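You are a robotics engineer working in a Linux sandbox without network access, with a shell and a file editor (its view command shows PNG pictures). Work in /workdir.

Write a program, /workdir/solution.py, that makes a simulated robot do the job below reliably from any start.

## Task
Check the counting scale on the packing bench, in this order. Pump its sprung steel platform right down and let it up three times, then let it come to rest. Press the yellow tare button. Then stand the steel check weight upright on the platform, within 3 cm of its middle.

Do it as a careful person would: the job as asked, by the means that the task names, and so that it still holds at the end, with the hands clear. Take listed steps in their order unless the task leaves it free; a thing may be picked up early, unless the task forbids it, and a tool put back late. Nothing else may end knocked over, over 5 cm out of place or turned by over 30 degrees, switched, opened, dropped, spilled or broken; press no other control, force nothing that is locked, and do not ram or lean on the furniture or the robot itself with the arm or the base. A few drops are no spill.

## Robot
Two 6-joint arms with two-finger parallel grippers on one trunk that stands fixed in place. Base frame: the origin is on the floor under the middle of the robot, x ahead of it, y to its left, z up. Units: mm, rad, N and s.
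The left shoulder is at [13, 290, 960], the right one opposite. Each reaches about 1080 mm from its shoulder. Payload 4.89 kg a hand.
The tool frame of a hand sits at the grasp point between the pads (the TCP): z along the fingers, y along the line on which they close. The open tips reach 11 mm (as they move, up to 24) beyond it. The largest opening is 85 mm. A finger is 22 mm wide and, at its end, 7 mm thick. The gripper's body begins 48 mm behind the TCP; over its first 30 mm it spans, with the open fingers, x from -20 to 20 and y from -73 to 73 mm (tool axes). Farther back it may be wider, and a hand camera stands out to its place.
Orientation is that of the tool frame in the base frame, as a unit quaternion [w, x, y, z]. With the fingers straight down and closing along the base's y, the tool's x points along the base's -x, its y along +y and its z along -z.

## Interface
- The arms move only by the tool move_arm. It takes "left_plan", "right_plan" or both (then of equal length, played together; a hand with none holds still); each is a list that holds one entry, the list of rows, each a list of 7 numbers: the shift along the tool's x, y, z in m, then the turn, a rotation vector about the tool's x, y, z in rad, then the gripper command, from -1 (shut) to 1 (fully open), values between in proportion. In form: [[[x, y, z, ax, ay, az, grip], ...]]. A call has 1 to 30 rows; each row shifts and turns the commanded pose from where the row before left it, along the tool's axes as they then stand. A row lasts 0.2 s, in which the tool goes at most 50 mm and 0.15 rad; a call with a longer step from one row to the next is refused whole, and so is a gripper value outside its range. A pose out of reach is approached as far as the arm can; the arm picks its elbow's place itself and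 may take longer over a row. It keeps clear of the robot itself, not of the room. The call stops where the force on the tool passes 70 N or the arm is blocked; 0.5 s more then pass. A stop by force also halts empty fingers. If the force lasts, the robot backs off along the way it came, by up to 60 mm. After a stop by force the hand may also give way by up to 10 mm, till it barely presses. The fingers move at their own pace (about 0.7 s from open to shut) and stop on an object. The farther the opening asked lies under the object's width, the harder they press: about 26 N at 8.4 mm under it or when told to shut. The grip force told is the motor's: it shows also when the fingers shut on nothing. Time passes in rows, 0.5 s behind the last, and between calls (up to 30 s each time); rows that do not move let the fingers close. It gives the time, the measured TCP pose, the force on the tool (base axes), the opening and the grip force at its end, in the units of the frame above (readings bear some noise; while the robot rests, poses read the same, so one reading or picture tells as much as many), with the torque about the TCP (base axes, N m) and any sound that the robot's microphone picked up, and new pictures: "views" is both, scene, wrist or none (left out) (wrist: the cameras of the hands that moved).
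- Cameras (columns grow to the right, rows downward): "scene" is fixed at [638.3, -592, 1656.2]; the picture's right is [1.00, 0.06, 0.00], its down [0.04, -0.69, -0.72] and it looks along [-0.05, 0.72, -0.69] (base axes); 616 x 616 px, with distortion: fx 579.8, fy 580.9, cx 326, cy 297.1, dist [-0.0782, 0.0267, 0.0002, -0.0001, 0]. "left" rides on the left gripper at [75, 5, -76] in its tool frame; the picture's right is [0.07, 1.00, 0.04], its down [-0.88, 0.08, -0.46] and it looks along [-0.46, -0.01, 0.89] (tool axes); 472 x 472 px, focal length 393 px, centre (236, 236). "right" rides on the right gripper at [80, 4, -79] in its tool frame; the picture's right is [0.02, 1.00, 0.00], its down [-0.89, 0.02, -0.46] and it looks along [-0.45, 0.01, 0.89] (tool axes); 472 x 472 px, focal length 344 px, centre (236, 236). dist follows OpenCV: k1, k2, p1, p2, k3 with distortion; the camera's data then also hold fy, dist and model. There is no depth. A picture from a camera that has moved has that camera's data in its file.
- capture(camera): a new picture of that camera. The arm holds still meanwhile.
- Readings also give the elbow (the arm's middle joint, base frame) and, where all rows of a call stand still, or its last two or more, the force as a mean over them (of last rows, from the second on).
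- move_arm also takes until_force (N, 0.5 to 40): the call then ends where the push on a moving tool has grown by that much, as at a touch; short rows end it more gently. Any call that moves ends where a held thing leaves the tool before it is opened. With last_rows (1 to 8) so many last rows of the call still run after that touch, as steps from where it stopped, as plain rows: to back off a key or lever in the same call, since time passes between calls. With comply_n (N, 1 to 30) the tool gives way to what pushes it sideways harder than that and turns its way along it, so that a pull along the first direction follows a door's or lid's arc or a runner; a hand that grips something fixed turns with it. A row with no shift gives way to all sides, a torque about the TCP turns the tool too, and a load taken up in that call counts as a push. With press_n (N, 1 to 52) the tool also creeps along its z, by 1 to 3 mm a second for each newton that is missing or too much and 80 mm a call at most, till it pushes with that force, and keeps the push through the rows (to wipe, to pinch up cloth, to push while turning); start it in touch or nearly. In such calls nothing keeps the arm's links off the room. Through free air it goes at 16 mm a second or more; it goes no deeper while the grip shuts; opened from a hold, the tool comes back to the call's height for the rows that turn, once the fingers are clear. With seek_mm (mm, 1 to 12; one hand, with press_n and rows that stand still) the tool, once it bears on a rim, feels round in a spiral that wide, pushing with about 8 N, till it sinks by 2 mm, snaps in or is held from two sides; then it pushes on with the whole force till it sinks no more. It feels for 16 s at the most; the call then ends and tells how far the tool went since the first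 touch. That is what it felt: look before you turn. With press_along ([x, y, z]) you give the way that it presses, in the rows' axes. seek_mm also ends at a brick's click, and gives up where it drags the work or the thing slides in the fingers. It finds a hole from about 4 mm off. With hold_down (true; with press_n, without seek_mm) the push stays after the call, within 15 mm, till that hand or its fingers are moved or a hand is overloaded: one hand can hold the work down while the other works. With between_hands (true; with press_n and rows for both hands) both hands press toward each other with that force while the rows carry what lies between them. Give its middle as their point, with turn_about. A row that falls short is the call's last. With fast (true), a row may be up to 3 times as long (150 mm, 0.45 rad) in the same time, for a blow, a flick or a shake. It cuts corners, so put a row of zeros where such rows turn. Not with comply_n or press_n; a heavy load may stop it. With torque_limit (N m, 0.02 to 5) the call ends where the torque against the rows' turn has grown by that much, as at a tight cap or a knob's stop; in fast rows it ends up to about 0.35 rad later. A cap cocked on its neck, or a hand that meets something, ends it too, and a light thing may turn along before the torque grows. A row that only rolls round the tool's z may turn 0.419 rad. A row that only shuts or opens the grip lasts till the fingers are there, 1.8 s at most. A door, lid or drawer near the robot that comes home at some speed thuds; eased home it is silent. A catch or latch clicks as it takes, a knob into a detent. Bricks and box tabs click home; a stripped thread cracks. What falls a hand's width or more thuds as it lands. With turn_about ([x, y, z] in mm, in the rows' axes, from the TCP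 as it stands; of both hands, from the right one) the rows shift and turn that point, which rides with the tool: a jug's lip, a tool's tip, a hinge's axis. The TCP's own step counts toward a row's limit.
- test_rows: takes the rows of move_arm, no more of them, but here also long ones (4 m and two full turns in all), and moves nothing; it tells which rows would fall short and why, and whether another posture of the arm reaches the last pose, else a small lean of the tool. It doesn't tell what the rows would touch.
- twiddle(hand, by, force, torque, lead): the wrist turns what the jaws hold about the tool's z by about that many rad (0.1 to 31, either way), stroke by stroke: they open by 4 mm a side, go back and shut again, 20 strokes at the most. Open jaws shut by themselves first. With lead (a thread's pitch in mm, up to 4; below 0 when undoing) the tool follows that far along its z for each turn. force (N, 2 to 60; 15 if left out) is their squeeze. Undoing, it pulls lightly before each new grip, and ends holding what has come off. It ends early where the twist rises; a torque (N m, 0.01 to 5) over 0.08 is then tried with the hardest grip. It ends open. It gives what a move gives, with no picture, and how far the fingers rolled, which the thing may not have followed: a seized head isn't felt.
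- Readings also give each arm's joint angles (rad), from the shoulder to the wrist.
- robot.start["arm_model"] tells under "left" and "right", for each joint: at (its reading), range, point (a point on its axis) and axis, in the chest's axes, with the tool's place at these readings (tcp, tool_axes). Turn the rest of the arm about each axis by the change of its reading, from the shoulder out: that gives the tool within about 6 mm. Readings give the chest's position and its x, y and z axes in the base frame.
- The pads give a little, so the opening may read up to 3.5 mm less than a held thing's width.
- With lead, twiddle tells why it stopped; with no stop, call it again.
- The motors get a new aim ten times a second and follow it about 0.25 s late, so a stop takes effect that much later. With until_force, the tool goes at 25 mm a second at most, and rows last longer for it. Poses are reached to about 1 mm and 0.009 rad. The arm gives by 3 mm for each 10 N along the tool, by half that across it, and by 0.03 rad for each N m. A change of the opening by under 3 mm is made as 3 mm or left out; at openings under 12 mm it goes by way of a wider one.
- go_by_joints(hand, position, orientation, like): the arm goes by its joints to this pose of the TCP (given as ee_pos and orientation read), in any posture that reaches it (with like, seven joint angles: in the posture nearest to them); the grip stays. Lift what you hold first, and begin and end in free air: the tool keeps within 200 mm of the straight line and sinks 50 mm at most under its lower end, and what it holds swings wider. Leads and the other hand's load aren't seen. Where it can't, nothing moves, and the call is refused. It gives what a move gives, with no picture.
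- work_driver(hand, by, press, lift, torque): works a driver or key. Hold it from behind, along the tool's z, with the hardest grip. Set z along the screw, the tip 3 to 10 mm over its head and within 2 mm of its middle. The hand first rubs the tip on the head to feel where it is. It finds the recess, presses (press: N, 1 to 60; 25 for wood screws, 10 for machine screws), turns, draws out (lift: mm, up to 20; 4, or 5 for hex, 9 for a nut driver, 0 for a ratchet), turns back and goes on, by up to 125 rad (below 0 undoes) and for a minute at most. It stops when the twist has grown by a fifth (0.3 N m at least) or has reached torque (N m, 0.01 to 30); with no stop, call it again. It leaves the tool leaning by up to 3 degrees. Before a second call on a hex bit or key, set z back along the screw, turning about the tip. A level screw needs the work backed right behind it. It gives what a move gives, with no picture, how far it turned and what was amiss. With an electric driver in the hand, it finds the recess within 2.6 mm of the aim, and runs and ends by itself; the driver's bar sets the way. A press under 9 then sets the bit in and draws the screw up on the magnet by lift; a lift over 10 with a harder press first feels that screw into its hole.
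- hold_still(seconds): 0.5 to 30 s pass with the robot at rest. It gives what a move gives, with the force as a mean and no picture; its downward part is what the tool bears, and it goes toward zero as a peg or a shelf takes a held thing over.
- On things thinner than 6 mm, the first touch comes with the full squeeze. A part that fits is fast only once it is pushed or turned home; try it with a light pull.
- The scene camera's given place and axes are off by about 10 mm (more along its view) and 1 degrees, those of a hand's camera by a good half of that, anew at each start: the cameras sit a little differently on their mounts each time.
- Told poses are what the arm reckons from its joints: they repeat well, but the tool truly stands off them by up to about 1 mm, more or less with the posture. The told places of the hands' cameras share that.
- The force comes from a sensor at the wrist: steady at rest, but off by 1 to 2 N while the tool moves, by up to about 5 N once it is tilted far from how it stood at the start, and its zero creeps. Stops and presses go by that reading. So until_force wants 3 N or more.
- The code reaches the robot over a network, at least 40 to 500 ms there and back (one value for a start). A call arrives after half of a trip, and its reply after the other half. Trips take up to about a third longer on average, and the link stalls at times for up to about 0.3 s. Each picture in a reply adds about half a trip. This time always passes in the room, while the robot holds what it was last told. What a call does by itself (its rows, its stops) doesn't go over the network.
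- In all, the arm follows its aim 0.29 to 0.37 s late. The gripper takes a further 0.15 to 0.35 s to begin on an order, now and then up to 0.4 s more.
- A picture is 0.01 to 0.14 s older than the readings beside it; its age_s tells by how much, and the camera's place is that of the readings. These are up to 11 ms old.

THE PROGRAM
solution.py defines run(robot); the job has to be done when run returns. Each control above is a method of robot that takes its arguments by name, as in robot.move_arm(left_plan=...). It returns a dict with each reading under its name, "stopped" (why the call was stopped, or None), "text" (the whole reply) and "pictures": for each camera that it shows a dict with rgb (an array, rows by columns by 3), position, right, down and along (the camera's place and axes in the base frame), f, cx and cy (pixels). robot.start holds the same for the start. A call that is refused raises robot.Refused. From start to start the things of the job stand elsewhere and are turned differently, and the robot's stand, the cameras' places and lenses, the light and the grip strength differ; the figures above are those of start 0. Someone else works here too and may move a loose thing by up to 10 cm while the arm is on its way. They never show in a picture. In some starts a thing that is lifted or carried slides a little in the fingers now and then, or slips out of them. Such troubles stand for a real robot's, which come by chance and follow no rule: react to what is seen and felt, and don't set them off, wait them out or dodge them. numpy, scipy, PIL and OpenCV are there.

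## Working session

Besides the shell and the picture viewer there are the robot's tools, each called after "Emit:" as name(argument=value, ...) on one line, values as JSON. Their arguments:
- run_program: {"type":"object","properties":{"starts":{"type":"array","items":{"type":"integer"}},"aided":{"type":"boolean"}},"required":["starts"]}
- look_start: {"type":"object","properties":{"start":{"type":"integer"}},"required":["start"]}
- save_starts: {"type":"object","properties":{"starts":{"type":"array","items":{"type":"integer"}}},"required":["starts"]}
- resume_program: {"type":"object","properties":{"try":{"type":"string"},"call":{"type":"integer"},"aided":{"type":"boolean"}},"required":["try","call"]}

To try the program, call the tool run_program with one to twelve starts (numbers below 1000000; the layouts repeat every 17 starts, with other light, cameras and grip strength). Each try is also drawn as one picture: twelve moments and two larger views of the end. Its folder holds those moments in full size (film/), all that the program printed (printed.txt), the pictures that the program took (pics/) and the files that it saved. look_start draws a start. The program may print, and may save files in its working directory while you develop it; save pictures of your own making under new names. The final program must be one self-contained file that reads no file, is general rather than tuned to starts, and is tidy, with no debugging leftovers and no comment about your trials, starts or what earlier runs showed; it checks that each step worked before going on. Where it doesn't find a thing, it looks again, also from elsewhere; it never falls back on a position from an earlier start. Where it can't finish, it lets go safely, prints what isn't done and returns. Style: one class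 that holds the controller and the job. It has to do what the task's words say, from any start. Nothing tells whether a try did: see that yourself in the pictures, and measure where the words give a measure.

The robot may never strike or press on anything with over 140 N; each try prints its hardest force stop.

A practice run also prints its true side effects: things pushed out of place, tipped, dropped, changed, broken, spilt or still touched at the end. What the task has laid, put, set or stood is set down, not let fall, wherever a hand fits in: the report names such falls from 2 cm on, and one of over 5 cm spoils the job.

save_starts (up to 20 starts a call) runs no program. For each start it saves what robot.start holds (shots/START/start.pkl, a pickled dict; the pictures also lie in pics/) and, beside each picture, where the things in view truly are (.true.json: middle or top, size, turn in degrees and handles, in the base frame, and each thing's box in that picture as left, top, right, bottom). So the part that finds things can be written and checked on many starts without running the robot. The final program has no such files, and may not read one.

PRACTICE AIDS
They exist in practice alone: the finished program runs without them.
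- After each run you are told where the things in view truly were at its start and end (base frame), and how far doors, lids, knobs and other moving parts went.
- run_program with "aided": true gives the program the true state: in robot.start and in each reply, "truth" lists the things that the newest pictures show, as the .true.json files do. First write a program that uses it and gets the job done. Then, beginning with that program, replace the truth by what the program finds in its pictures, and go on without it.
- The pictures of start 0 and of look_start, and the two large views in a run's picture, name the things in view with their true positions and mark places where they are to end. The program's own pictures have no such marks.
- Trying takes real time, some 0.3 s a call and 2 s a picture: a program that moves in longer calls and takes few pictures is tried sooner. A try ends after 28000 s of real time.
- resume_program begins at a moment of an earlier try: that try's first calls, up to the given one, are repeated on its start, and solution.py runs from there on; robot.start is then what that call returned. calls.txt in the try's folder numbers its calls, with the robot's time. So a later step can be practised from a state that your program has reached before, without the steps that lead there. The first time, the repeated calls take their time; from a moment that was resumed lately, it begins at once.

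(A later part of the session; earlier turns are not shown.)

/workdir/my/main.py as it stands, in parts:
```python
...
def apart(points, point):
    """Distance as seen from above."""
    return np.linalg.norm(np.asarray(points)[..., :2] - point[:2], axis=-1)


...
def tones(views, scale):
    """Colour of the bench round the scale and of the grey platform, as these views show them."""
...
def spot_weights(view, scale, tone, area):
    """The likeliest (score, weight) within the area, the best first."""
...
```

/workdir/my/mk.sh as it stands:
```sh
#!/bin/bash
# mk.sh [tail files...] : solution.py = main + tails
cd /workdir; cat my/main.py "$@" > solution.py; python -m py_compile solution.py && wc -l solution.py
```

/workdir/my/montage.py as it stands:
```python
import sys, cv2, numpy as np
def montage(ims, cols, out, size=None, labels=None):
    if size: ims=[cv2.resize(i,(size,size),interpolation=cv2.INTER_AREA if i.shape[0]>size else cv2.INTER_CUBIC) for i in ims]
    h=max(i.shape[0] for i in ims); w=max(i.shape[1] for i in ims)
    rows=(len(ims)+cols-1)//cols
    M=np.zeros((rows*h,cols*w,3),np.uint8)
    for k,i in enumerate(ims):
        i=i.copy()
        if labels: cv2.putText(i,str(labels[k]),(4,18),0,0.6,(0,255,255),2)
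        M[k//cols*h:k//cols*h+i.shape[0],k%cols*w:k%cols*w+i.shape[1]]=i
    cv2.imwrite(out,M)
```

```bash
cd /workdir && sed -n 520,1000p my/main.py
```

```text
        """The level direction in which the fingers are tilted."""
        return turn(self.heading(pose) + pose[3])[:, 0]

    def attitude(self, pose):
        swing, tilt, roll = pose[3:]
        c, s = np.cos(tilt), np.sin(tilt)
        return turn(self.heading(pose) + swing) @ [[c, 0, -s], [0, 1, 0], [s, 0, c]] @ FINGERS_DOWN @ turn(roll)

    def wrist(self, pose):
        """The wrist's three joints, from the forearm outward, and the angle of the last one."""
        axes = self.attitude(pose)
        outer = pose[:3] - HAND_LENGTH * axes[:, 2]
        normal = turn(self.heading(outer))[:, 1]
        link = np.cross(axes[:, 2], normal)
        link /= np.linalg.norm(link)
        middle = outer - WRIST_LINK * link
        return middle - self.side * normal, middle, outer, np.arctan2(link @ axes[:, 1], -link @ axes[:, 0])

    def slack(self, pose):
        """How far the arm is from its full stretch."""
        return UPPER_ARM + FOREARM - np.linalg.norm(self.wrist(pose)[0] - self.base)

    def reaches(self, pose, slack=17.0):
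        _, _, outer, twist = self.wrist(pose)
        return self.slack(pose) > slack and apart(outer, self.base) > 235 and abs(twist) < 3.0 and twist * pose[5] >= 0

    def over(self, pose, rise):
        """The pose raised, and drawn back as far as the arm's length demands."""
        return self.drawn_back(raised(pose, rise), 1.1 * (5.0 - self.slack(raised(pose, rise))))

    def approach(self, grasp, rise):
        """The pose on the way to a grasp; a steeply tilted hand comes in aslant, to keep the place in view."""
        back = rise * max(0.0, grasp[4] - 0.6) * self.pointing(grasp)
        return self.over(grasp - np.r_[back, 0.0, 0.0, 0.0], rise)

    def carrying(self, pose):
        return self.over(pose, self.scale[2] + CARRY_HEIGHT - pose[2])

    def drawn_back(self, pose, distance):
        """The pose moved toward the arm's base, though not into the robot's own space."""
        distance = np.clip(apart(pose, self.base) - 460, 0, distance)
        return pose - np.r_[distance * turn(self.heading(pose))[:, 0], 0.0, 0.0, 0.0]

    def viewpoint(self, target, distance, angles):
        """The pose within reach from which the hand's camera looks at a point of the scale's frame."""
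        target = from_scale(self.scale, target)
        for back, slant in product(range(0, 600, 10), (1.0, 0.8, 0.6, 0.4)):
            pose = np.r_[target, np.multiply(angles, [1.0, slant, 1.0])]
            for _ in range(5):
                pose[:3] = target - self.attitude(pose) @ (self.eye + distance * self.gaze)
            pose = self.drawn_back(pose, back)
            if self.reaches(pose):
                return pose
        return self.pose()

    def fingertips_on(self, point):
        """The most upright pose in which the tips of the shut fingers touch this point of the scale."""
        for tilt in (0.0, 0.3, 0.55, 0.8, 1.0):
            pose = np.r_[from_scale(self.scale, point), 0.25, tilt, np.pi]
            pose[:3] -= self.attitude(pose) @ [-11.0 if tilt else 0.0, 0.0, 23.5]
            if self.reaches(raised(pose, 70)):
                return pose
        raise RuntimeError("the scale is out of reach")

    def clearances(self, pose, layers):
        """How far each part of the hand and the forearm stays from the obstacles, and the arm from full stretch."""
        inner, middle, _, _ = self.wrist(pose)
        span = np.linalg.norm(inner - self.base)
        back = (self.base - inner) / span
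        upward = UP - back[2] * back
        bend = np.arccos(np.clip((FOREARM ** 2 + span ** 2 - UPPER_ARM ** 2) / (2 * FOREARM * span), -1, 1))
        forearm = np.cos(bend) * back + np.sin(bend) * upward / np.linalg.norm(upward)
        arm = ([inner + share * (middle - inner) for share in (-0.2, 0.2, 0.6, 1.0)]
               + [inner + length * forearm for length in (50, 110, 170, 230)])
        centres = to_scale(self.scale, np.vstack([pose[:3] + HAND_SPHERES[:, :3] @ self.attitude(pose).T, arm]))
        cells, z = map_cells(centres), centres[:, 2]
        nearest = np.min([np.hypot(distance[cells], np.maximum(z - top, 0)) for top, distance in layers], axis=0)
        return np.r_[nearest - np.r_[HAND_SPHERES[:, 3], np.full(len(arm), 54.0)], 2 * (UPPER_ARM + FOREARM - span)]

    # ------------------------------------------------------------ moving

    def play(self, steps, hand="right", **options):
        """Run steps of (shift, turn) in the tool's axes; False if the robot stopped them."""
        grip = 2 * (self.gap if hand == "right" else FULL_GAP) / FULL_GAP - 1
        rows = [[*map(float, shift / 1000), *map(float, twist), grip] for shift, twist in steps]
        for first in range(0, len(rows), 30):
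            self.state = self.robot.move_arm(**{f"{hand}_plan": [rows[first:first + 30]]}, **options)
            if self.state["stopped"]:
                return False
        return True

    def shift(self, offset, stride=15.0, hand="right", **options):
        """Move the commanded pose in a straight line, and rest for a steady force reading."""
        count = int(np.linalg.norm(offset) / stride) + 1
        step, still = self.tool(hand)[1].T @ offset / count, np.zeros(3)
        return self.play([(step, still)] * count + [(still, still)] * 2, hand, **options)

    def fingers(self, gap):
        self.gap = gap
        self.play([(np.zeros(3), np.zeros(3))])

    def go(self, goal, stride=35.0, **options):
        """Move smoothly to a pose; False if the hand was stopped or didn't get there."""
        start, (position, axes) = self.pose(), self.tool()
        error = Rotation.from_matrix(self.attitude(start).T @ axes).as_rotvec()
        turning = np.abs(goal - start)[3:].sum() + np.linalg.norm(error)
        length = np.linalg.norm(goal[:3] - position)
        count = int(max(length / stride, (turning + length / 400) / 0.13)) + 4
        pace = np.minimum(np.minimum(np.arange(count) + 1, count - np.arange(count)), 2)
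        steps, passed = [], [(start, axes)]
        for share in np.cumsum(pace) / pace.sum():
            pose = start + share * (goal - start)
            turned = self.attitude(pose) @ Rotation.from_rotvec((1 - share) * error).as_matrix()
            steps.append((axes.T @ (pose[:3] - position), Rotation.from_matrix(axes.T @ turned).as_rotvec()))
            position, axes = pose[:3], turned
            passed.append((pose, turned))
        ran = self.play(steps, **options)
        position, axes = self.tool()
        misses = [np.linalg.norm(pose[:3] - position) + 100 * np.linalg.norm(turned - axes) for pose, turned in passed]
        self.angles = (goal if ran else passed[np.argmin(misses)][0])[3:]
        return ran and misses[-1] < 15

    def routes(self, goal):
        """Lists of poses that lead to the goal, the best first."""
        start = self.pose()
        if self.holds_weight():
            ends = to_scale(self.scale, [start[:3], goal[:3]])
            for points in carrying_ways(self.bare, *ends):
                shares = apart(points, ends[0]) / (apart(points, ends[0]) + apart(points, ends[1]) + 1e-6)
                stops = np.c_[from_scale(self.scale, points), start[3:] + shares[:, None] * (goal - start)[3:]]
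                if all(self.reaches(stop) for stop in stops):
                    yield [start, *stops, goal]
        for first, second in sorted(product((0, 100, 200, 300), repeat=2), key=sum):
            yield [start, self.drawn_back(start, first), self.drawn_back(goal, second), goal]

    def travel(self, goal, weight=None, stride=35.0):
        """Go to a pose by the first route that the map shows clear; False if there is none."""
        layers = obstacles(self.bare, weight)
        here, there = (self.clearances(end, layers).min() - 2 for end in (self.pose(), goal))
        most, route = -np.inf, None
        for stops in self.routes(goal):
            room = min(self.clearances(pose, layers).min()
                       for a, b in zip(stops, stops[1:]) for pose in np.linspace(a, b, 16))
            if room > most:
                most, route = room, stops
            if most > min(here, there, 18):
                break
        legs = [b for a, b in zip(route, route[1:]) if not np.allclose(a, b)]
        return most > min(here, 0) and all(self.go(stop, stride) for stop in legs)

    def height(self):
        return self.tool()[0][2]

    def upward_force(self):
        return self.state["right_wrist_force"][2]

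    def resting_force(self):
        self.shift(np.zeros(3))
        return self.upward_force()

    def bottom_out(self, depth, step):
        """Push down by `depth`, then on in steps till nothing gives; the whole push is returned."""
        unloaded = self.upward_force()
        self.shift(-depth * UP, stride=6.0)
        while self.upward_force() - unloaded < 55 and depth < 70:
            before = self.height()
            self.shift(-step * UP)
            depth += step
            if before - self.height() < 0.13 * step + 0.1:
                break
        return depth

    def holds_weight(self):
        """Whether the fingers, given time to close after a stopped move, are kept apart by the weight."""
        if self.gap == 0 and self.state["stopped"]:
            self.state = self.robot.hold_still(seconds=1.5)
        return self.gap == 0 and 15 < self.state["right_finger_gap"] < 58

    # ------------------------------------------------------------ looking

    def picture(self, camera="right"):
        return make_view(camera, self.robot.capture(camera=camera)["pictures"][camera])

    def corrected(self, view):
        return remounted(view, self.mounts[view["camera"]])

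    def sight(self, view):
        """Take a view of the scale into its pose and the cameras' mounts; False if it doesn't show it."""
        found = sight_scale(view)
        if found is not None:
            self.sightings.append((view, found[1]))
            self.scale, self.mounts = adjust(self.sightings, found[0])
        return found is not None

    def search(self, area, camera="right"):
        """Take a picture, add it to the map, and return the likeliest places of the weight in the area."""
        view = self.corrected(self.picture(camera))
        if camera != "scene":
            self.bare |= bare_bench(view, self.scale, self.tones[camera])
        found = spot_weights(view, self.scale, self.tones[camera], area)
        return found

    # ------------------------------------------------------------ the scale

    def find_scale(self):
        """Clear the left arm away, then find the scale and measure it from two sides."""
        self.sight(make_view("scene", self.robot.start["pictures"]["scene"]))
        self.shift(np.array([300.0, 300.0, 1330.0]) - self.tool("left")[0], stride=35.0, hand="left")
        for heading, tilt in product((0.8, 0.3, -0.2, 1.2), (0.2, 0.5)):
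            if self.scale is not None or self.sight(self.picture("scene")):
                break
            self.go(np.r_[self.base + turn(heading) @ [520.0, 0.0, 350.0], 0.0, tilt, 0.0])
            self.sight(self.picture())
        if self.scale is None:
            raise RuntimeError("the scale wasn't found")
        for roll, tilt in ((0.0, 0.25), (np.pi, 0.85)):
            for target, distance in (((15, -65, 0), 400), ((50, -110, 0), 430), ((0, -120, 0), 330)):
                self.go(self.viewpoint(target, distance, (0.25 if roll else 0.0, tilt, roll)))
                if self.sight(self.picture()):
                    break
        if "right" not in self.mounts:
            raise RuntimeError("the scale wasn't seen from close by")

    def pump(self):
        """Push the platform to its stop and let it up, three times."""
        self.fingers(0.0)
        touching = self.fingertips_on([0.0, 0.0, 0.0])
        if not self.go(raised(touching, 30)):
            raise RuntimeError("the hand didn't get over the platform")
        push, tops = PAN_TRAVEL + 5, []
        for _ in range(3):
            touched = not self.shift(-55 * UP, stride=4.0, until_force=4)
            tops.append(self.height())
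            if not touched or tops[-1] < tops[0] - 4:
                raise RuntimeError("the platform wasn't felt at its full height")
            push = self.bottom_out(push - 5, 5.0)
            bottom = self.height()
            self.shift((push + 10) * UP)
            push -= 5
            if tops[-1] - bottom < PAN_TRAVEL / 2.5:
                raise RuntimeError("the platform didn't go right down")
        felt = self.scale[2] + bottom + PAN_TRAVEL - touching[2]
        self.scale, self.mounts = adjust(self.sightings, self.scale, felt)

    def let_rest(self):
        """Stand clear and wait till two pictures in a row show the platform at its resting height."""
        self.go(self.viewpoint((15, -65, 0), 330, (0.25, 0.85, np.pi)))
        calm = 0
        for _ in range(8):
            self.state = self.robot.hold_still(seconds=1.5)
            calm = calm + 1 if platform_is_up(self.corrected(self.picture()), self.scale) else 0
            if calm == 2:
                return
        raise RuntimeError("the platform didn't come to rest")

    def tare(self):
        """Press the button to its stop, and tell by the depth of that stop that it was the button."""
        touching = self.fingertips_on(BUTTON)
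        if not (self.go(raised(touching, 60)) and self.go(raised(touching, 6), stride=15.0)):
            raise RuntimeError("the hand didn't get over the button")
        push = self.bottom_out(6 + BUTTON_TRAVEL + 2, 3.0)
        depth = touching[2] - self.height()
        self.shift((push + 100) * UP)
        if abs(depth - BUTTON_TRAVEL) > 2.5:
            raise RuntimeError("the button wasn't felt to go in")

    # ------------------------------------------------------------ the weight

    def begin_map(self):
        """Learn the bench's colour, and where it is bare, from the pictures of the scale."""
        views = {camera: [self.corrected(view) for view, _ in self.sightings if view["camera"] == camera]
                 for camera in self.mounts}
        self.tones = {camera: tones(views[camera], self.scale) for camera in views}
        self.bare = np.any([bare_bench(view, self.scale, self.tones["right"]) for view in views["right"]], axis=0)

    def survey(self, targets):
        """Look at these points of the bench; the places that may be the weight's, the best first."""
        found = self.search(MAP, "scene") if "scene" in self.mounts else []
        for x, y in targets:
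            if self.travel(self.viewpoint((x, y, BENCH), 480, (0.25, 0.9, np.pi))):
                found += self.search(MAP)
        places = []
        for score, place in sorted(found, key=lambda entry: -entry[0]):
            if score > 0.45 and all(apart(place, other) > 35 for other in places):
                places.append(place)
        return places

    def look_down(self, place):
        """The weight as it is seen from close above this place, or None."""
        side = np.sign(self.angles[2])
        for distance, tilt in ((260, 0.55), (300, 0.9)):
            if self.travel(self.viewpoint(place[:3], distance, (side * 0.25, tilt, side * np.pi))):
                found = self.search(square(place, 160))
                if found and found[0][0] > 0.62:
                    return found[0][1]
        return None

    def find_weight(self):
        for targets in (SURVEY, SURVEY + WIDER_SURVEY):
            for place in self.survey(targets)[:4]:
                weight = self.look_down(place)
                if weight is not None:
                    return weight
        raise RuntimeError("the weight wasn't found")

    def plan_placing(self, grasp, weight):
        """The pose that stands the weight on the platform's middle, or None.

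        Where this grasp can't right a lying weight, the pose lays it on the platform to be taken anew.
        """
        axis = turn(self.scale[3]) @ weight[3:]
        tilt, spot = grasp[4] + np.arctan2(axis @ self.pointing(grasp), axis[2]), GRASP_HEIGHT * UP
        if not GRASP_TILTS[0] - 0.01 < tilt < GRASP_TILTS[-1] + 0.01:
            tilt, spot = grasp[4], spot - [0.0, 60.0, 0.0]
        side, swings = np.sign(grasp[5]), np.linspace(0.25, 0.85, 4)
        for swing in sorted(side * (swings if tilt > 0 else np.pi - swings), key=lambda swing: abs(swing - grasp[3])):
            pose = np.r_[from_scale(self.scale, spot), swing, tilt, side * np.pi]
            if self.reaches(pose) and self.reaches(raised(pose, HOVER)):
                return pose
        return None

    def grasp_options(self, weight, failed):
        """Grasps across the weight's axis with a cost for each; those for tight places are set back or rolled."""
        centre = from_scale(self.scale, weight[:3] + GRASP_HEIGHT * UP)
        axis = turn(self.scale[3]) @ weight[3:]
        tilts = GRASP_TILTS[GRASP_TILTS > 0.1] if stands(weight) else GRASP_TILTS
        for tilt, swing, side in product(tilts, np.arange(0.2, 3.15, 0.1), (1, -1)):
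            ahead = self.pointing(np.r_[centre, side * swing])
            cost = 0.3 * (tilt - 0.6) ** 2 + 0.03 * swing ** 2 + 0.05 * (side * self.angles[2] < 0)
            for back, rise, roll in ((0, 0, 0.0), (7, 4, 0.0), (7, 4, 0.3), (7, 4, -0.3), (15 * tilt, 4, 0.0)):
                pose = np.r_[centre + rise * UP - back * ahead, side * swing, tilt, side * np.pi + roll]
                askew = abs(self.attitude(pose)[:2, 1] @ axis[:2])
                retried = sum(np.linalg.norm(pose[3:] - bad[3:]) < 0.2 for bad in failed)
                if askew < 0.25:
                    yield pose, cost + 0.01 * (back ** 2 + rise ** 2) + 3 * abs(roll) + 40 * askew ** 2 + 30 * retried

    def plan_grasp(self, weight, failed):
        """The handiest grasp that keeps clear of the weight's neighbours, and the pose for placing it."""
        layers = [layer for layer in obstacles(self.bare, weight) if layer[0] > weight[2] + 10]
        least, best = np.inf, None
        for pose, cost in sorted(self.grasp_options(weight, failed), key=lambda option: option[1]):
            if cost > least or not self.reaches(pose, slack=3.0):
                continue
            way = [pose, self.over(pose, 25), self.approach(pose, 50), self.carrying(pose), self.approach(pose, HOVER)]
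            room = np.array([self.clearances(stop, layers) for stop in way])
            placing = self.plan_placing(pose, weight) if room.min() > -10 and room[-2:].min() > 0 else None
            if placing is not None:
                cost += np.exp(-room / 5).sum() + 4.0 * (not stands(weight) and placing[4] == pose[4])
                if cost < least:
                    least, best = cost, (pose, placing)
        if best is None:
            raise RuntimeError("the hand can't get at the weight")
        return best

    def close_in(self, grasp, weight):
        """Lower the open fingers round the weight, watching a standing one; False if it moved or the way is barred."""
        aim = grasp[:2] - from_scale(self.scale, weight[:3])[:2]
        for rise in (50, 0):
            if stands(weight):
                seen = [found for score, found in self.search(square(weight, 60))
                        if score > 0.5 and stands(found) and apart(found, weight) < 6]
                if not seen:
                    return False
                grasp[:2] = from_scale(self.scale, seen[0][:3])[:2] + aim
            if not self.go(self.approach(grasp, rise), stride=6.0, until_force=8):
                return self.height() < grasp[2] + 8
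        return True

    def lift(self, grasp, empty):
        """Shut the fingers and lift; False unless they then hold the weight. `empty` is the force without it."""
        self.fingers(0.0)
        if abs(self.state["right_finger_gap"] - WIDTH) > 3:
            return False
        self.taken_from = grasp
        self.go(self.carrying(grasp), stride=20.0)
        if self.holds_weight() and empty - self.resting_force() < LOAD / 2 and self.holds_weight():
            raise RuntimeError("the thing lifted is too light to be the weight")
        return self.holds_weight()

    def pick(self, weight):
        """Take the weight up, following it if it moves; the pose for placing it, or None if it got lost."""
        failed = []
        for _ in range(6):
            self.fingers(GRASP_GAP)
            grasp, placing = self.plan_grasp(weight, failed)
            if self.travel(self.approach(grasp, HOVER), weight):
                empty = self.resting_force()
                if self.close_in(grasp, weight) and self.lift(grasp, empty):
                    return placing
                self.fingers(GRASP_GAP)
                self.go(self.approach(grasp, HOVER), stride=20.0)
            seen = self.look_down(weight)
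            if seen is None:
                break
            failed = failed + [grasp] if apart(seen, weight) < 6 else []
            weight = seen
        return None

    def set_down(self, pose):
        """Carry the weight over this pose, lower it till it is borne, and let go; False if it got lost."""
        vacated = to_scale(self.scale, self.taken_from[:3])
        if not (self.travel(self.carrying(pose), vacated, stride=25.0) and self.holds_weight()):
            return False
        hanging = self.resting_force()
        while self.upward_force() - hanging < 0.7 * LOAD:
            if self.height() < pose[2] - 15 or not self.holds_weight():
                return False
            if self.upward_force() - hanging < 0.3 * LOAD:
                self.shift((pose[2] - 16 - self.height()) * UP, stride=3.0, until_force=3)
            self.shift(-1.0 * UP)
        borne = self.height() < pose[2] + 16
        self.fingers(GRASP_GAP)
        return self.go(self.approach(pose, HOVER), stride=20.0) and borne

    def place_weight(self):
        """Stand the weight on the platform, and see from clear above that it stands in the middle."""
        middle, weight = LOADED_PAN * UP, None
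        self.fingers(FULL_GAP)
        for _ in range(8):
            placing = self.pick(self.find_weight() if weight is None else weight)
            placed = placing is not None and self.set_down(placing)
            if self.holds_weight():
                raise RuntimeError("the weight couldn't be carried to the platform")
            self.fingers(FULL_GAP)
            below = to_scale(self.scale, placing[:3] if placed else self.tool()[0])
            weight = self.look_down(np.r_[below[:2], LOADED_PAN if inside(below, PAN) else BENCH])
            if placed and weight is not None and stands(weight) and np.linalg.norm(weight[:3] - middle) < 22:
                self.travel(self.viewpoint(middle, 360, self.angles))
                return
        raise RuntimeError("the weight couldn't be stood on the platform")

    # ------------------------------------------------------------ the job

    def let_go(self):
        """Put back whatever is held, and lift the hand off the work."""
        if self.holds_weight() and not self.set_down(self.taken_from) and self.holds_weight():
            self.shift(-(HOVER + 15) * UP, stride=4.0, until_force=4)
            self.fingers(GRASP_GAP)
        self.shift(60 * UP, until_force=10)

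    def run(self):
        steps = [("finding the scale", self.find_scale), ("pumping the platform", self.pump),
                 ("letting it come to rest", self.let_rest), ("pressing the tare button", self.tare),
                 ("mapping the bench", self.begin_map), ("standing the weight on the platform", self.place_weight)]
        for index, (_, step) in enumerate(steps):
            try:
                step()
            except (RuntimeError, self.robot.Refused) as trouble:
                print(f"Stopped, as {trouble}. Not done: {', '.join(name for name, _ in steps[index:])}.")
                self.let_go()
                return
        print("Done: the platform is pumped, the scale is tared and the weight stands on it.")


def run(robot):
    ScaleCheck(robot).run()
```

```bash
cd /workdir && python - <<'E'
s=open('my/main.py').read()
s=s.replace("distance = np.clip(apart(pose, self.base) - 460, 0, distance)","distance = max(0.0, min(distance, apart(pose, self.base) - 460))")
s=s.replace("""        found = spot_weights(view, self.scale, self.tones[camera], area)
        return found
""","""        return spot_weights(view, self.scale, self.tones[camera], area)
""")
open('my/main.py','w').write(s)
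E
my/mk.sh my/dbg_tail.py
```

```text
1002 solution.py
```

Emit:
run_program(starts=[53,30,54,55,56,57,58,59])

```text
start 53: the program ran to its end; ended at 159 s after 71 calls; force stops 0; side effects: none; picture: runs/018_start53/film.png
truly, at the start (base frame, mm): counting scale platform middle [734.0, 210.0, 957.0], slid to 0.0 (shut -2.0, open 14.0); counting scale tare button middle [673.0, 18.0, 943.0], slid to -0.0 (shut 0.0, open 5.0); five hundred gram check weight middle [999.0, -66.0, 907.0], turned 159.0 degrees; counting scale pan top [734.0, 210.0, 961.0], turned -44.0 degrees
truly, at the end (base frame, mm): counting scale platform middle [734.0, 210.0, 955.0], slid to 2.0 (shut -2.0, open 14.0); counting scale tare button middle [673.0, 18.0, 943.0], slid to -0.0 (shut 0.0, open 5.0); five hundred gram check weight middle [734.0, 210.0, 985.0], turned 178.0 degrees; counting scale pan top [734.0, 210.0, 959.0], turned -44.0 degrees; finished sensor middle [766.0, -35.0, 918.0], turned 7.0 degrees; finished sensor middle [891.0, -32.0, 918.0], turned -36.0 degrees; finished sensor middle [949.0, 80.0, 918.0], turned -80.0 degrees
truly, parts that move: counting scale platform slides from -2 (shut) to 14 (open) mm: 0 at the start, 0 to 14 on the way, 2 at the end; counting scale tare button slides from 0 (shut) to 5 (open) mm: -0 at the start, -0 to 5 on the way, -0 at the end; pens drawer slides from 0 (shut) to 408 (open) mm: 0 at the start, 0 to 0 on the way, 0 at the end; blisters drawer slides from 0 (shut) to 408 (open) mm: 0 at the start, 0 to 0 on the way, 0 at the end; blister sealer ram slides from 0 (shut) to 55 (open) mm: 0 at the start, 0 to 0 on the way, 0 at the end; blister sealer heat switch turns from 0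 (shut) to 90 (open) degrees: 0 at the start, 0 to 0 on the way, 0 at the end
DBG scale [735.07 208.86 961.26   5.51] 3
; survey [[380, -12], [170, -186], [-213, -125]]; 0.84@383,-14; 0.91@384,-12; 0.89@384,-12; pick [-0.2   0.45 -3.14] 41.6; 0.79@1,0; Done: the platform is pumped, the scale is tared and the weight stands on it.

start 30: the program ran to its end; ended at 171 s after 72 calls; force stops 0; side effects: none; picture: runs/018_start30/film.png
truly, at the start (base frame, mm): counting scale platform middle [752.0, 188.0, 960.0], slid to 0.0 (shut -2.0, open 14.0); counting scale tare button middle [674.0, 2.0, 946.0], slid to -0.0 (shut 0.0, open 5.0); five hundred gram check weight middle [926.0, -400.0, 910.0], turned 160.0 degrees; counting scale pan top [752.0, 188.0, 964.0], turned -49.0 degrees
truly, at the end (base frame, mm): counting scale platform middle [752.0, 188.0, 958.0], slid to 2.0 (shut -2.0, open 14.0); counting scale tare button middle [674.0, 2.0, 946.0], slid to -0.0 (shut 0.0, open 5.0); five hundred gram check weight middle [749.0, 188.0, 988.0], turned -162.0 degrees; counting scale pan top [752.0, 188.0, 962.0], turned -49.0 degrees
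truly, parts that move: counting scale platform slides from -2 (shut) to 14 (open) mm: 0 at the start, 0 to 14 on the way, 2 at the end; counting scale tare button slides from 0 (shut) to 5 (open) mm: -0 at the start, -0 to 5 on the way, -0 at the end; pens drawer slides from 0 (shut) to 408 (open) mm: 0 at the start, 0 to 0 on the way, 0 at the end; blisters drawer slides from 0 (shut) to 408 (open) mm: 0 at the start, 0 to 0 on the way, 0 at the end; blister sealer ram slides from 0 (shut) to 55 (open) mm: 0 at the start, 0 to 0 on the way, 0 at the end; blister sealer lever turns from 0 (shut) to 80 (open) degrees: -0 at the start, -0 to -0 on the way, -0 at the end
DBG scale [752.77 186.25 962.69   5.42] 3
; survey [[556, -248], [450, -220], [406, -110]]; 0.88@560,-251; 0.77@559,-251; 0.83@559,-251; pick [0.3  0.55 3.14] 41.9; 0.75@-2,-0; Done: the platform is pumped, the scale is tared and the weight stands on it.

start 54: the program ran to its end; ended at 154 s after 69 calls; force stops 0; side effects: none; picture: runs/018_start54/film.png
truly, at the start (base frame, mm): counting scale platform middle [743.0, 236.0, 957.0], slid to 0.0 (shut -2.0, open 14.0); counting scale tare button middle [682.0, 44.0, 944.0], slid to -0.0 (shut 0.0, open 5.0); five hundred gram check weight middle [978.0, -52.0, 908.0], turned 30.0 degrees; counting scale pan top [743.0, 236.0, 961.0], turned -44.0 degrees
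truly, at the end (base frame, mm): counting scale platform middle [743.0, 236.0, 956.0], slid to 2.0 (shut -2.0, open 14.0); counting scale tare button middle [682.0, 44.0, 944.0], slid to -0.0 (shut 0.0, open 5.0); five hundred gram check weight middle [741.0, 235.0, 986.0], turned 55.0 degrees; counting scale pan top [743.0, 236.0, 960.0], turned -44.0 degrees; finished sensor middle [870.0, 35.0, 918.0], turned -68.0 degrees; finished sensor middle [842.0, -106.0, 918.0], turned -83.0 degrees; finished sensor middle [1005.0, 170.0, 918.0], turned -2.0 degrees
truly, parts that move: counting scale platform slides from -2 (shut) to 14 (open) mm: 0 at the start, 0 to 14 on the way, 2 at the end; counting scale tare button slides from 0 (shut) to 5 (open) mm: -0 at the start, -0 to 5 on the way, -0 at the end; pens drawer slides from 0 (shut) to 408 (open) mm: 0 at the start, 0 to 0 on the way, 0 at the end; blisters drawer slides from 0 (shut) to 408 (open) mm: 0 at the start, 0 to 0 on the way, 0 at the end; blister sealer ram slides from 0 (shut) to 55 (open) mm: 0 at the start, 0 to 0 on the way, 0 at the end
DBG scale [741.9  236.23 961.37   5.52] 3
; survey [[366, -45], [356, -186], [282, -63]]; 0.79@370,-45; 0.87@370,-43; 0.82@370,-43; pick [0.6  0.55 3.14] 41.0; 0.77@-0,0; Done: the platform is pumped, the scale is tared and the weight stands on it.

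start 55: the program ran to its end; ended at 142 s after 70 calls; force stops 0; side effects: none; picture: runs/018_start55/film.png
truly, at the start (base frame, mm): counting scale platform middle [688.0, 202.0, 947.0], slid to 0.0 (shut -2.0, open 14.0); counting scale tare button middle [630.0, 10.0, 933.0], slid to -0.0 (shut 0.0, open 5.0); five hundred gram check weight middle [752.0, -202.0, 897.0], turned 122.0 degrees; counting scale pan top [688.0, 202.0, 951.0], turned -43.0 degrees
truly, at the end (base frame, mm): counting scale platform middle [688.0, 202.0, 945.0], slid to 2.0 (shut -2.0, open 14.0); counting scale tare button middle [630.0, 10.0, 933.0], slid to -0.0 (shut 0.0, open 5.0); five hundred gram check weight middle [687.0, 203.0, 975.0], turned 151.0 degrees; counting scale pan top [688.0, 202.0, 949.0], turned -43.0 degrees; finished sensor middle [763.0, -44.0, 908.0], turned -11.0 degrees; finished sensor middle [661.0, -95.0, 908.0], turned -70.0 degrees; finished sensor middle [880.0, 106.0, 908.0], turned -69.0 degrees
truly, parts that move: counting scale platform slides from -2 (shut) to 14 (open) mm: 0 at the start, 0 to 14 on the way, 2 at the end; counting scale tare button slides from 0 (shut) to 5 (open) mm: -0 at the start, -0 to 5 on the way, -0 at the end; pens drawer slides from 0 (shut) to 408 (open) mm: 0 at the start, 0 to 0 on the way, 0 at the end; blister sealer ram slides from 0 (shut) to 55 (open) mm: 0 at the start, 0 to 0 on the way, 0 at the end; blister sealer heat switch turns from 0 (shut) to 90 (open) degrees: 0 at the start, 0 to 0 on the way, 0 at the end
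DBG scale [686.24 203.12 950.66   5.53] 3
; survey [[322, -252], [831, -128], [213, -247]]; 0.89@323,-252; 0.80@322,-253; 0.78@323,-252; pick [0.3  0.65 3.14] 41.6; 0.78@-0,0; Done: the platform is pumped, the scale is tared and the weight stands on it.

start 56: the program ran to its end; ended at 143 s after 72 calls; force stops 0; side effects: none; picture: runs/018_start56/film.png
truly, at the start (base frame, mm): counting scale platform middle [729.0, 278.0, 953.0], slid to 0.0 (shut -2.0, open 14.0); counting scale tare button middle [671.0, 85.0, 939.0], slid to -0.0 (shut 0.0, open 5.0); five hundred gram check weight middle [984.0, -343.0, 903.0], turned -103.0 degrees; counting scale pan top [729.0, 278.0, 957.0], turned -44.0 degrees
truly, at the end (base frame, mm): counting scale platform middle [729.0, 278.0, 951.0], slid to 2.0 (shut -2.0, open 14.0); counting scale tare button middle [671.0, 85.0, 939.0], slid to -0.0 (shut 0.0, open 5.0); five hundred gram check weight middle [729.0, 278.0, 981.0], turned -65.0 degrees; counting scale pan top [729.0, 278.0, 955.0], turned -44.0 degrees; finished sensor middle [892.0, -20.0, 914.0], turned -72.0 degrees; finished sensor middle [799.0, -127.0, 914.0], turned -11.0 degrees
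truly, parts that move: counting scale platform slides from -2 (shut) to 14 (open) mm: 0 at the start, 0 to 14 on the way, 2 at the end; counting scale tare button slides from 0 (shut) to 5 (open) mm: -0 at the start, -0 to 5 on the way, -0 at the end; pens drawer slides from 0 (shut) to 408 (open) mm: 0 at the start, 0 to 0 on the way, 0 at the end; blisters drawer slides from 0 (shut) to 408 (open) mm: 0 at the start, 0 to 0 on the way, 0 at the end; blister sealer ram slides from 0 (shut) to 55 (open) mm: 0 at the start, 0 to 0 on the way, 0 at the end; blister sealer lever turns from 0 (shut) to 80 (open) degrees: -0 at the start, -0 to -0 on the way, -0 at the end; blister sealer heat switch turns from 0 (shut) to 90 (open) degrees: 0 at the start, 0 to 0 on the way, 0 at the end
DBG scale [728.48 276.98 956.26   5.52] 3
; survey [[612, -271], [297, -82], [359, -138]]; 0.89@614,-273; 0.78@613,-273; 0.80@613,-272; pick [0.3  0.65 3.14] 42.0; 0.73@-1,3; Done: the platform is pumped, the scale is tared and the weight stands on it.

start 57: the program ran to its end; ended at 244 s after 110 calls; force stops 0; side effects: none; picture: runs/018_start57/film.png
truly, at the start (base frame, mm): counting scale platform middle [750.0, 246.0, 957.0], slid to 0.0 (shut -2.0, open 14.0); counting scale tare button middle [692.0, 53.0, 943.0], slid to -0.0 (shut 0.0, open 5.0); five hundred gram check weight middle [937.0, -304.0, 907.0], turned 78.0 degrees; counting scale pan top [750.0, 246.0, 961.0], turned -43.0 degrees
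truly, at the end (base frame, mm): counting scale platform middle [750.0, 246.0, 955.0], slid to 2.0 (shut -2.0, open 14.0); counting scale tare button middle [692.0, 53.0, 943.0], slid to -0.0 (shut 0.0, open 5.0); five hundred gram check weight middle [749.0, 246.0, 985.0], turned 132.0 degrees; counting scale pan top [750.0, 246.0, 959.0], turned -43.0 degrees; finished sensor middle [804.0, -31.0, 918.0], turned -53.0 degrees; finished sensor middle [945.0, -6.0, 918.0], turned -57.0 degrees
truly, parts that move: counting scale platform slides from -2 (shut) to 14 (open) mm: 0 at the start, 0 to 14 on the way, 2 at the end; counting scale tare button slides from 0 (shut) to 5 (open) mm: -0 at the start, -0 to 5 on the way, -0 at the end; pens drawer slides from 0 (shut) to 408 (open) mm: 0 at the start, 0 to 0 on the way, 0 at the end; blisters drawer slides from 0 (shut) to 408 (open) mm: 0 at the start, 0 to 0 on the way, 0 at the end; blister sealer ram slides from 0 (shut) to 55 (open) mm: 0 at the start, 0 to 0 on the way, 0 at the end; blister sealer lever turns from 0 (shut) to 80 (open) degrees: -0 at the start, -0 to -0 on the way, -0 at the end
DBG scale [749.73 245.58 960.62   5.53] 3
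; survey [[512, -274], [519, -13], [317, -82]]; 0.88@512,-274; 0.83@512,-275; 0.41@549,-307 L-101; 0.88@583,-273; 0.82@582,-273; 0.86@582,-274; 
STOP 152.3 stopped in row 9 (right hand): the held thing left the tool; the comma; 0.88@579,-279; 0.84@578,-279; 0.85@579,-279; 
STOP 180.6 stopped in row 6 (right hand): the held thing left the tool; the comma; 0.85@581,-278; g0.40,0.55,3.14; 0.72@579,-279; 0.85@580,-278; pick [0.4  0.55 3.14] 41.6; 0.74@-1,-0; Done: the platform is pumped, the scale is tared and the weight stands on it.

start 58: the program ran to its end; ended at 134 s after 70 calls; force stops 0; side effects: none; picture: runs/018_start58/film.png
truly, at the start (base frame, mm): counting scale platform middle [690.0, 225.0, 964.0], slid to 0.0 (shut -2.0, open 14.0); counting scale tare button middle [637.0, 31.0, 950.0], slid to -0.0 (shut 0.0, open 5.0); five hundred gram check weight middle [905.0, -380.0, 915.0], turned -123.0 degrees; counting scale pan top [690.0, 225.0, 968.0], turned -42.0 degrees; finished sensor middle [796.0, -216.0, 925.0], turned -5.0 degrees
truly, at the end (base frame, mm): counting scale platform middle [690.0, 225.0, 962.0], slid to 2.0 (shut -2.0, open 14.0); counting scale tare button middle [637.0, 31.0, 950.0], slid to -0.0 (shut 0.0, open 5.0); five hundred gram check weight middle [690.0, 223.0, 993.0], turned -83.0 degrees; counting scale pan top [690.0, 225.0, 966.0], turned -42.0 degrees
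truly, parts that move: counting scale platform slides from -2 (shut) to 14 (open) mm: 0 at the start, 0 to 14 on the way, 2 at the end; counting scale tare button slides from 0 (shut) to 5 (open) mm: -0 at the start, -0 to 5 on the way, -0 at the end; pens drawer slides from 0 (shut) to 408 (open) mm: 0 at the start, 0 to 0 on the way, 0 at the end; blisters drawer slides from 0 (shut) to 408 (open) mm: 0 at the start, 0 to 0 on the way, 0 at the end; blister sealer ram slides from 0 (shut) to 55 (open) mm: 0 at the start, 0 to 0 on the way, 0 at the end; blister sealer lever turns from 0 (shut) to 80 (open) degrees: -0 at the start, -0 to -0 on the way, -0 at the end
DBG scale [690.03 224.27 967.95   5.55] 3
; survey [[565, -304], [352, -86], [379, -130]]; 0.80@566,-302; 0.84@564,-303; 0.82@564,-303; pick [0.3  0.75 3.14] 40.8; 0.77@-0,-0; Done: the platform is pumped, the scale is tared and the weight stands on it.

start 59: the program ran to its end; ended at 150 s after 72 calls; force stops 0; side effects: none; picture: runs/018_start59/film.png
truly, at the start (base frame, mm): counting scale platform middle [780.0, 187.0, 951.0], slid to 0.0 (shut -2.0, open 14.0); counting scale tare button middle [706.0, 0.0, 937.0], slid to -0.0 (shut 0.0, open 5.0); five hundred gram check weight middle [978.0, -339.0, 901.0], turned 167.0 degrees; counting scale pan top [780.0, 187.0, 955.0], turned -48.0 degrees
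truly, at the end (base frame, mm): counting scale platform middle [780.0, 187.0, 949.0], slid to 2.0 (shut -2.0, open 14.0); counting scale tare button middle [706.0, 0.0, 937.0], slid to -0.0 (shut 0.0, open 5.0); five hundred gram check weight middle [779.0, 185.0, 979.0], turned -155.0 degrees; counting scale pan top [780.0, 187.0, 953.0], turned -48.0 degrees; finished sensor middle [838.0, -71.0, 912.0], turned -1.0 degrees; finished sensor middle [988.0, -47.0, 912.0], turned -85.0 degrees; pens drawer middle [740.0, 57.0, 747.0], slid to 0.0 (shut 0.0, open 408.0)
truly, parts that move: counting scale platform slides from -2 (shut) to 14 (open) mm: 0 at the start, 0 to 14 on the way, 2 at the end; counting scale tare button slides from 0 (shut) to 5 (open) mm: -0 at the start, -0 to 5 on the way, -0 at the end; pens drawer slides from 0 (shut) to 408 (open) mm: 0 at the start, 0 to 0 on the way, 0 at the end; blisters drawer slides from 0 (shut) to 408 (open) mm: 0 at the start, 0 to 0 on the way, 0 at the end; blister sealer ram slides from 0 (shut) to 55 (open) mm: 0 at the start, 0 to 0 on the way, 0 at the end; blister sealer lever turns from 0 (shut) to 80 (open) degrees: -0 at the start, -0 to -0 on the way, -0 at the end
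DBG scale [780.04 186.28 954.8    5.44] 3
; survey [[522, -206], [261, -98], [362, -16]]; 0.88@525,-201; 0.88@525,-200; 0.89@525,-200; pick [0.8  0.75 3.14] 42.0; 0.76@0,0; Done: the platform is pumped, the scale is tared and the weight stands on it.
```

View /workdir/runs/018_start57/film.png

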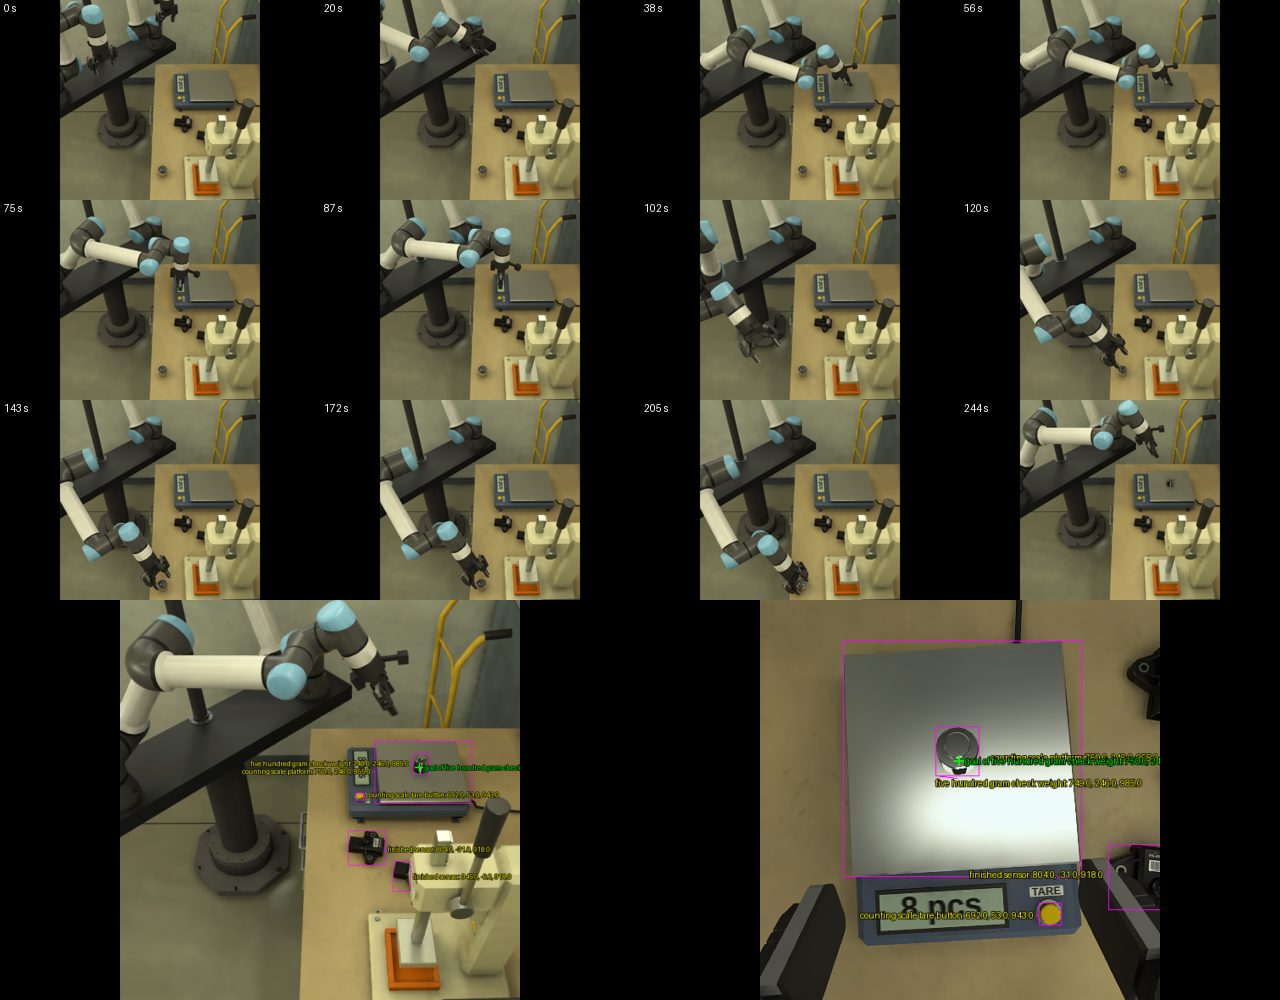

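```bash
cd /workdir && cat runs/018_start57/calls.txt | cut -c1-200 | sed -n 40,115p; cat my/pickpics.py; ls runs/018_start57/pics | head -80
```

```text
40 92.4 s move_arm
41 92.8 s capture
42 96.9 s move_arm
43 97.3 s capture
44 101.7 s move_arm
45 102.1 s capture
46 107.8 s move_arm
47 108.2 s capture
48 113.5 s move_arm
49 113.9 s capture
50 116.1 s move_arm
51 118.8 s move_arm
52 120.5 s move_arm
53 120.9 s capture
54 125.1 s move_arm
55 125.5 s capture
56 127.1 s move_arm
57 129.6 s move_arm
58 132.1 s move_arm
59 132.5 s capture
60 134.2 s move_arm
61 136.8 s move_arm
62 138.5 s move_arm
63 138.8 s capture
64 143.0 s move_arm
65 143.4 s capture
66 147.2 s move_arm
67 149.8 s move_arm
68 152.3 s move_arm
69 154.7 s hold_still
70 156.8 s move_arm
71 158.7 s move_arm
72 161.1 s move_arm
73 161.5 s capture
74 163.1 s move_arm
75 165.5 s move_arm
76 167.3 s move_arm
77 167.7 s capture
78 171.8 s move_arm
79 172.2 s capture
80 175.9 s move_arm
81 178.5 s move_arm
82 180.6 s move_arm
83 183.0 s hold_still
84 185.1 s move_arm
85 187.2 s move_arm
86 189.5 s move_arm
87 190.0 s capture
88 191.6 s move_arm
89 194.0 s move_arm
90 195.7 s move_arm
91 196.1 s capture
92 200.3 s move_arm
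93 200.8 s capture
94 204.6 s move_arm
95 207.1 s move_arm
96 210.0 s move_arm
97 211.7 s move_arm
98 214.9 s move_arm
99 219.4 s move_arm
100 222.7 s move_arm
101 224.3 s move_arm
102 228.3 s move_arm
103 230.0 s move_arm
104 231.7 s move_arm
105 233.6 s move_arm
106 236.6 s move_arm
107 238.3 s move_arm
108 240.8 s move_arm
109 241.2 s capture
110 243.9 s move_arm
import sys,glob,cv2; sys.path.insert(0,'/workdir/my')
from montage import montage
size=int(sys.argv[1]); ims=[];labs=[]
for a in sys.argv[2:]:
    run,idx=a.split(':'); F=sorted(glob.glob(f'/workdir/runs/{run}/pics/*.png'))
    for i in idx.split(','): ims.append(cv2.imread(F[int(i)])); labs.append(run[-2:]+' '+F[int(i)].split('/')[-1][:-4])
montage(ims,1400//size,'/workdir/my/m0.png',size=size,labels=labs)
000_left.json
000_left.png
000_right.json
000_right.png
000_scene.json
000_scene.png
004_right.json
004_right.png
008_right.json
008_right.png
041_right.json
041_right.png
043_right.json
043_right.png
053_scene.json
053_scene.png
056_right.json
056_right.png
058_right.json
058_right.png
061_right.json
061_right.png
064_right.json
064_right.png
066_right.json
066_right.png
072_right.json
072_right.png
074_right.json
074_right.png
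079_right.json
079_right.png
084_right.json
084_right.png
087_right.json
087_right.png
097_right.json
097_right.png
101_right.json
101_right.png
104_right.json
104_right.png
113_right.json
113_right.png
118_right.json
118_right.png
120_right.json
120_right.png
139_right.json
139_right.png
```

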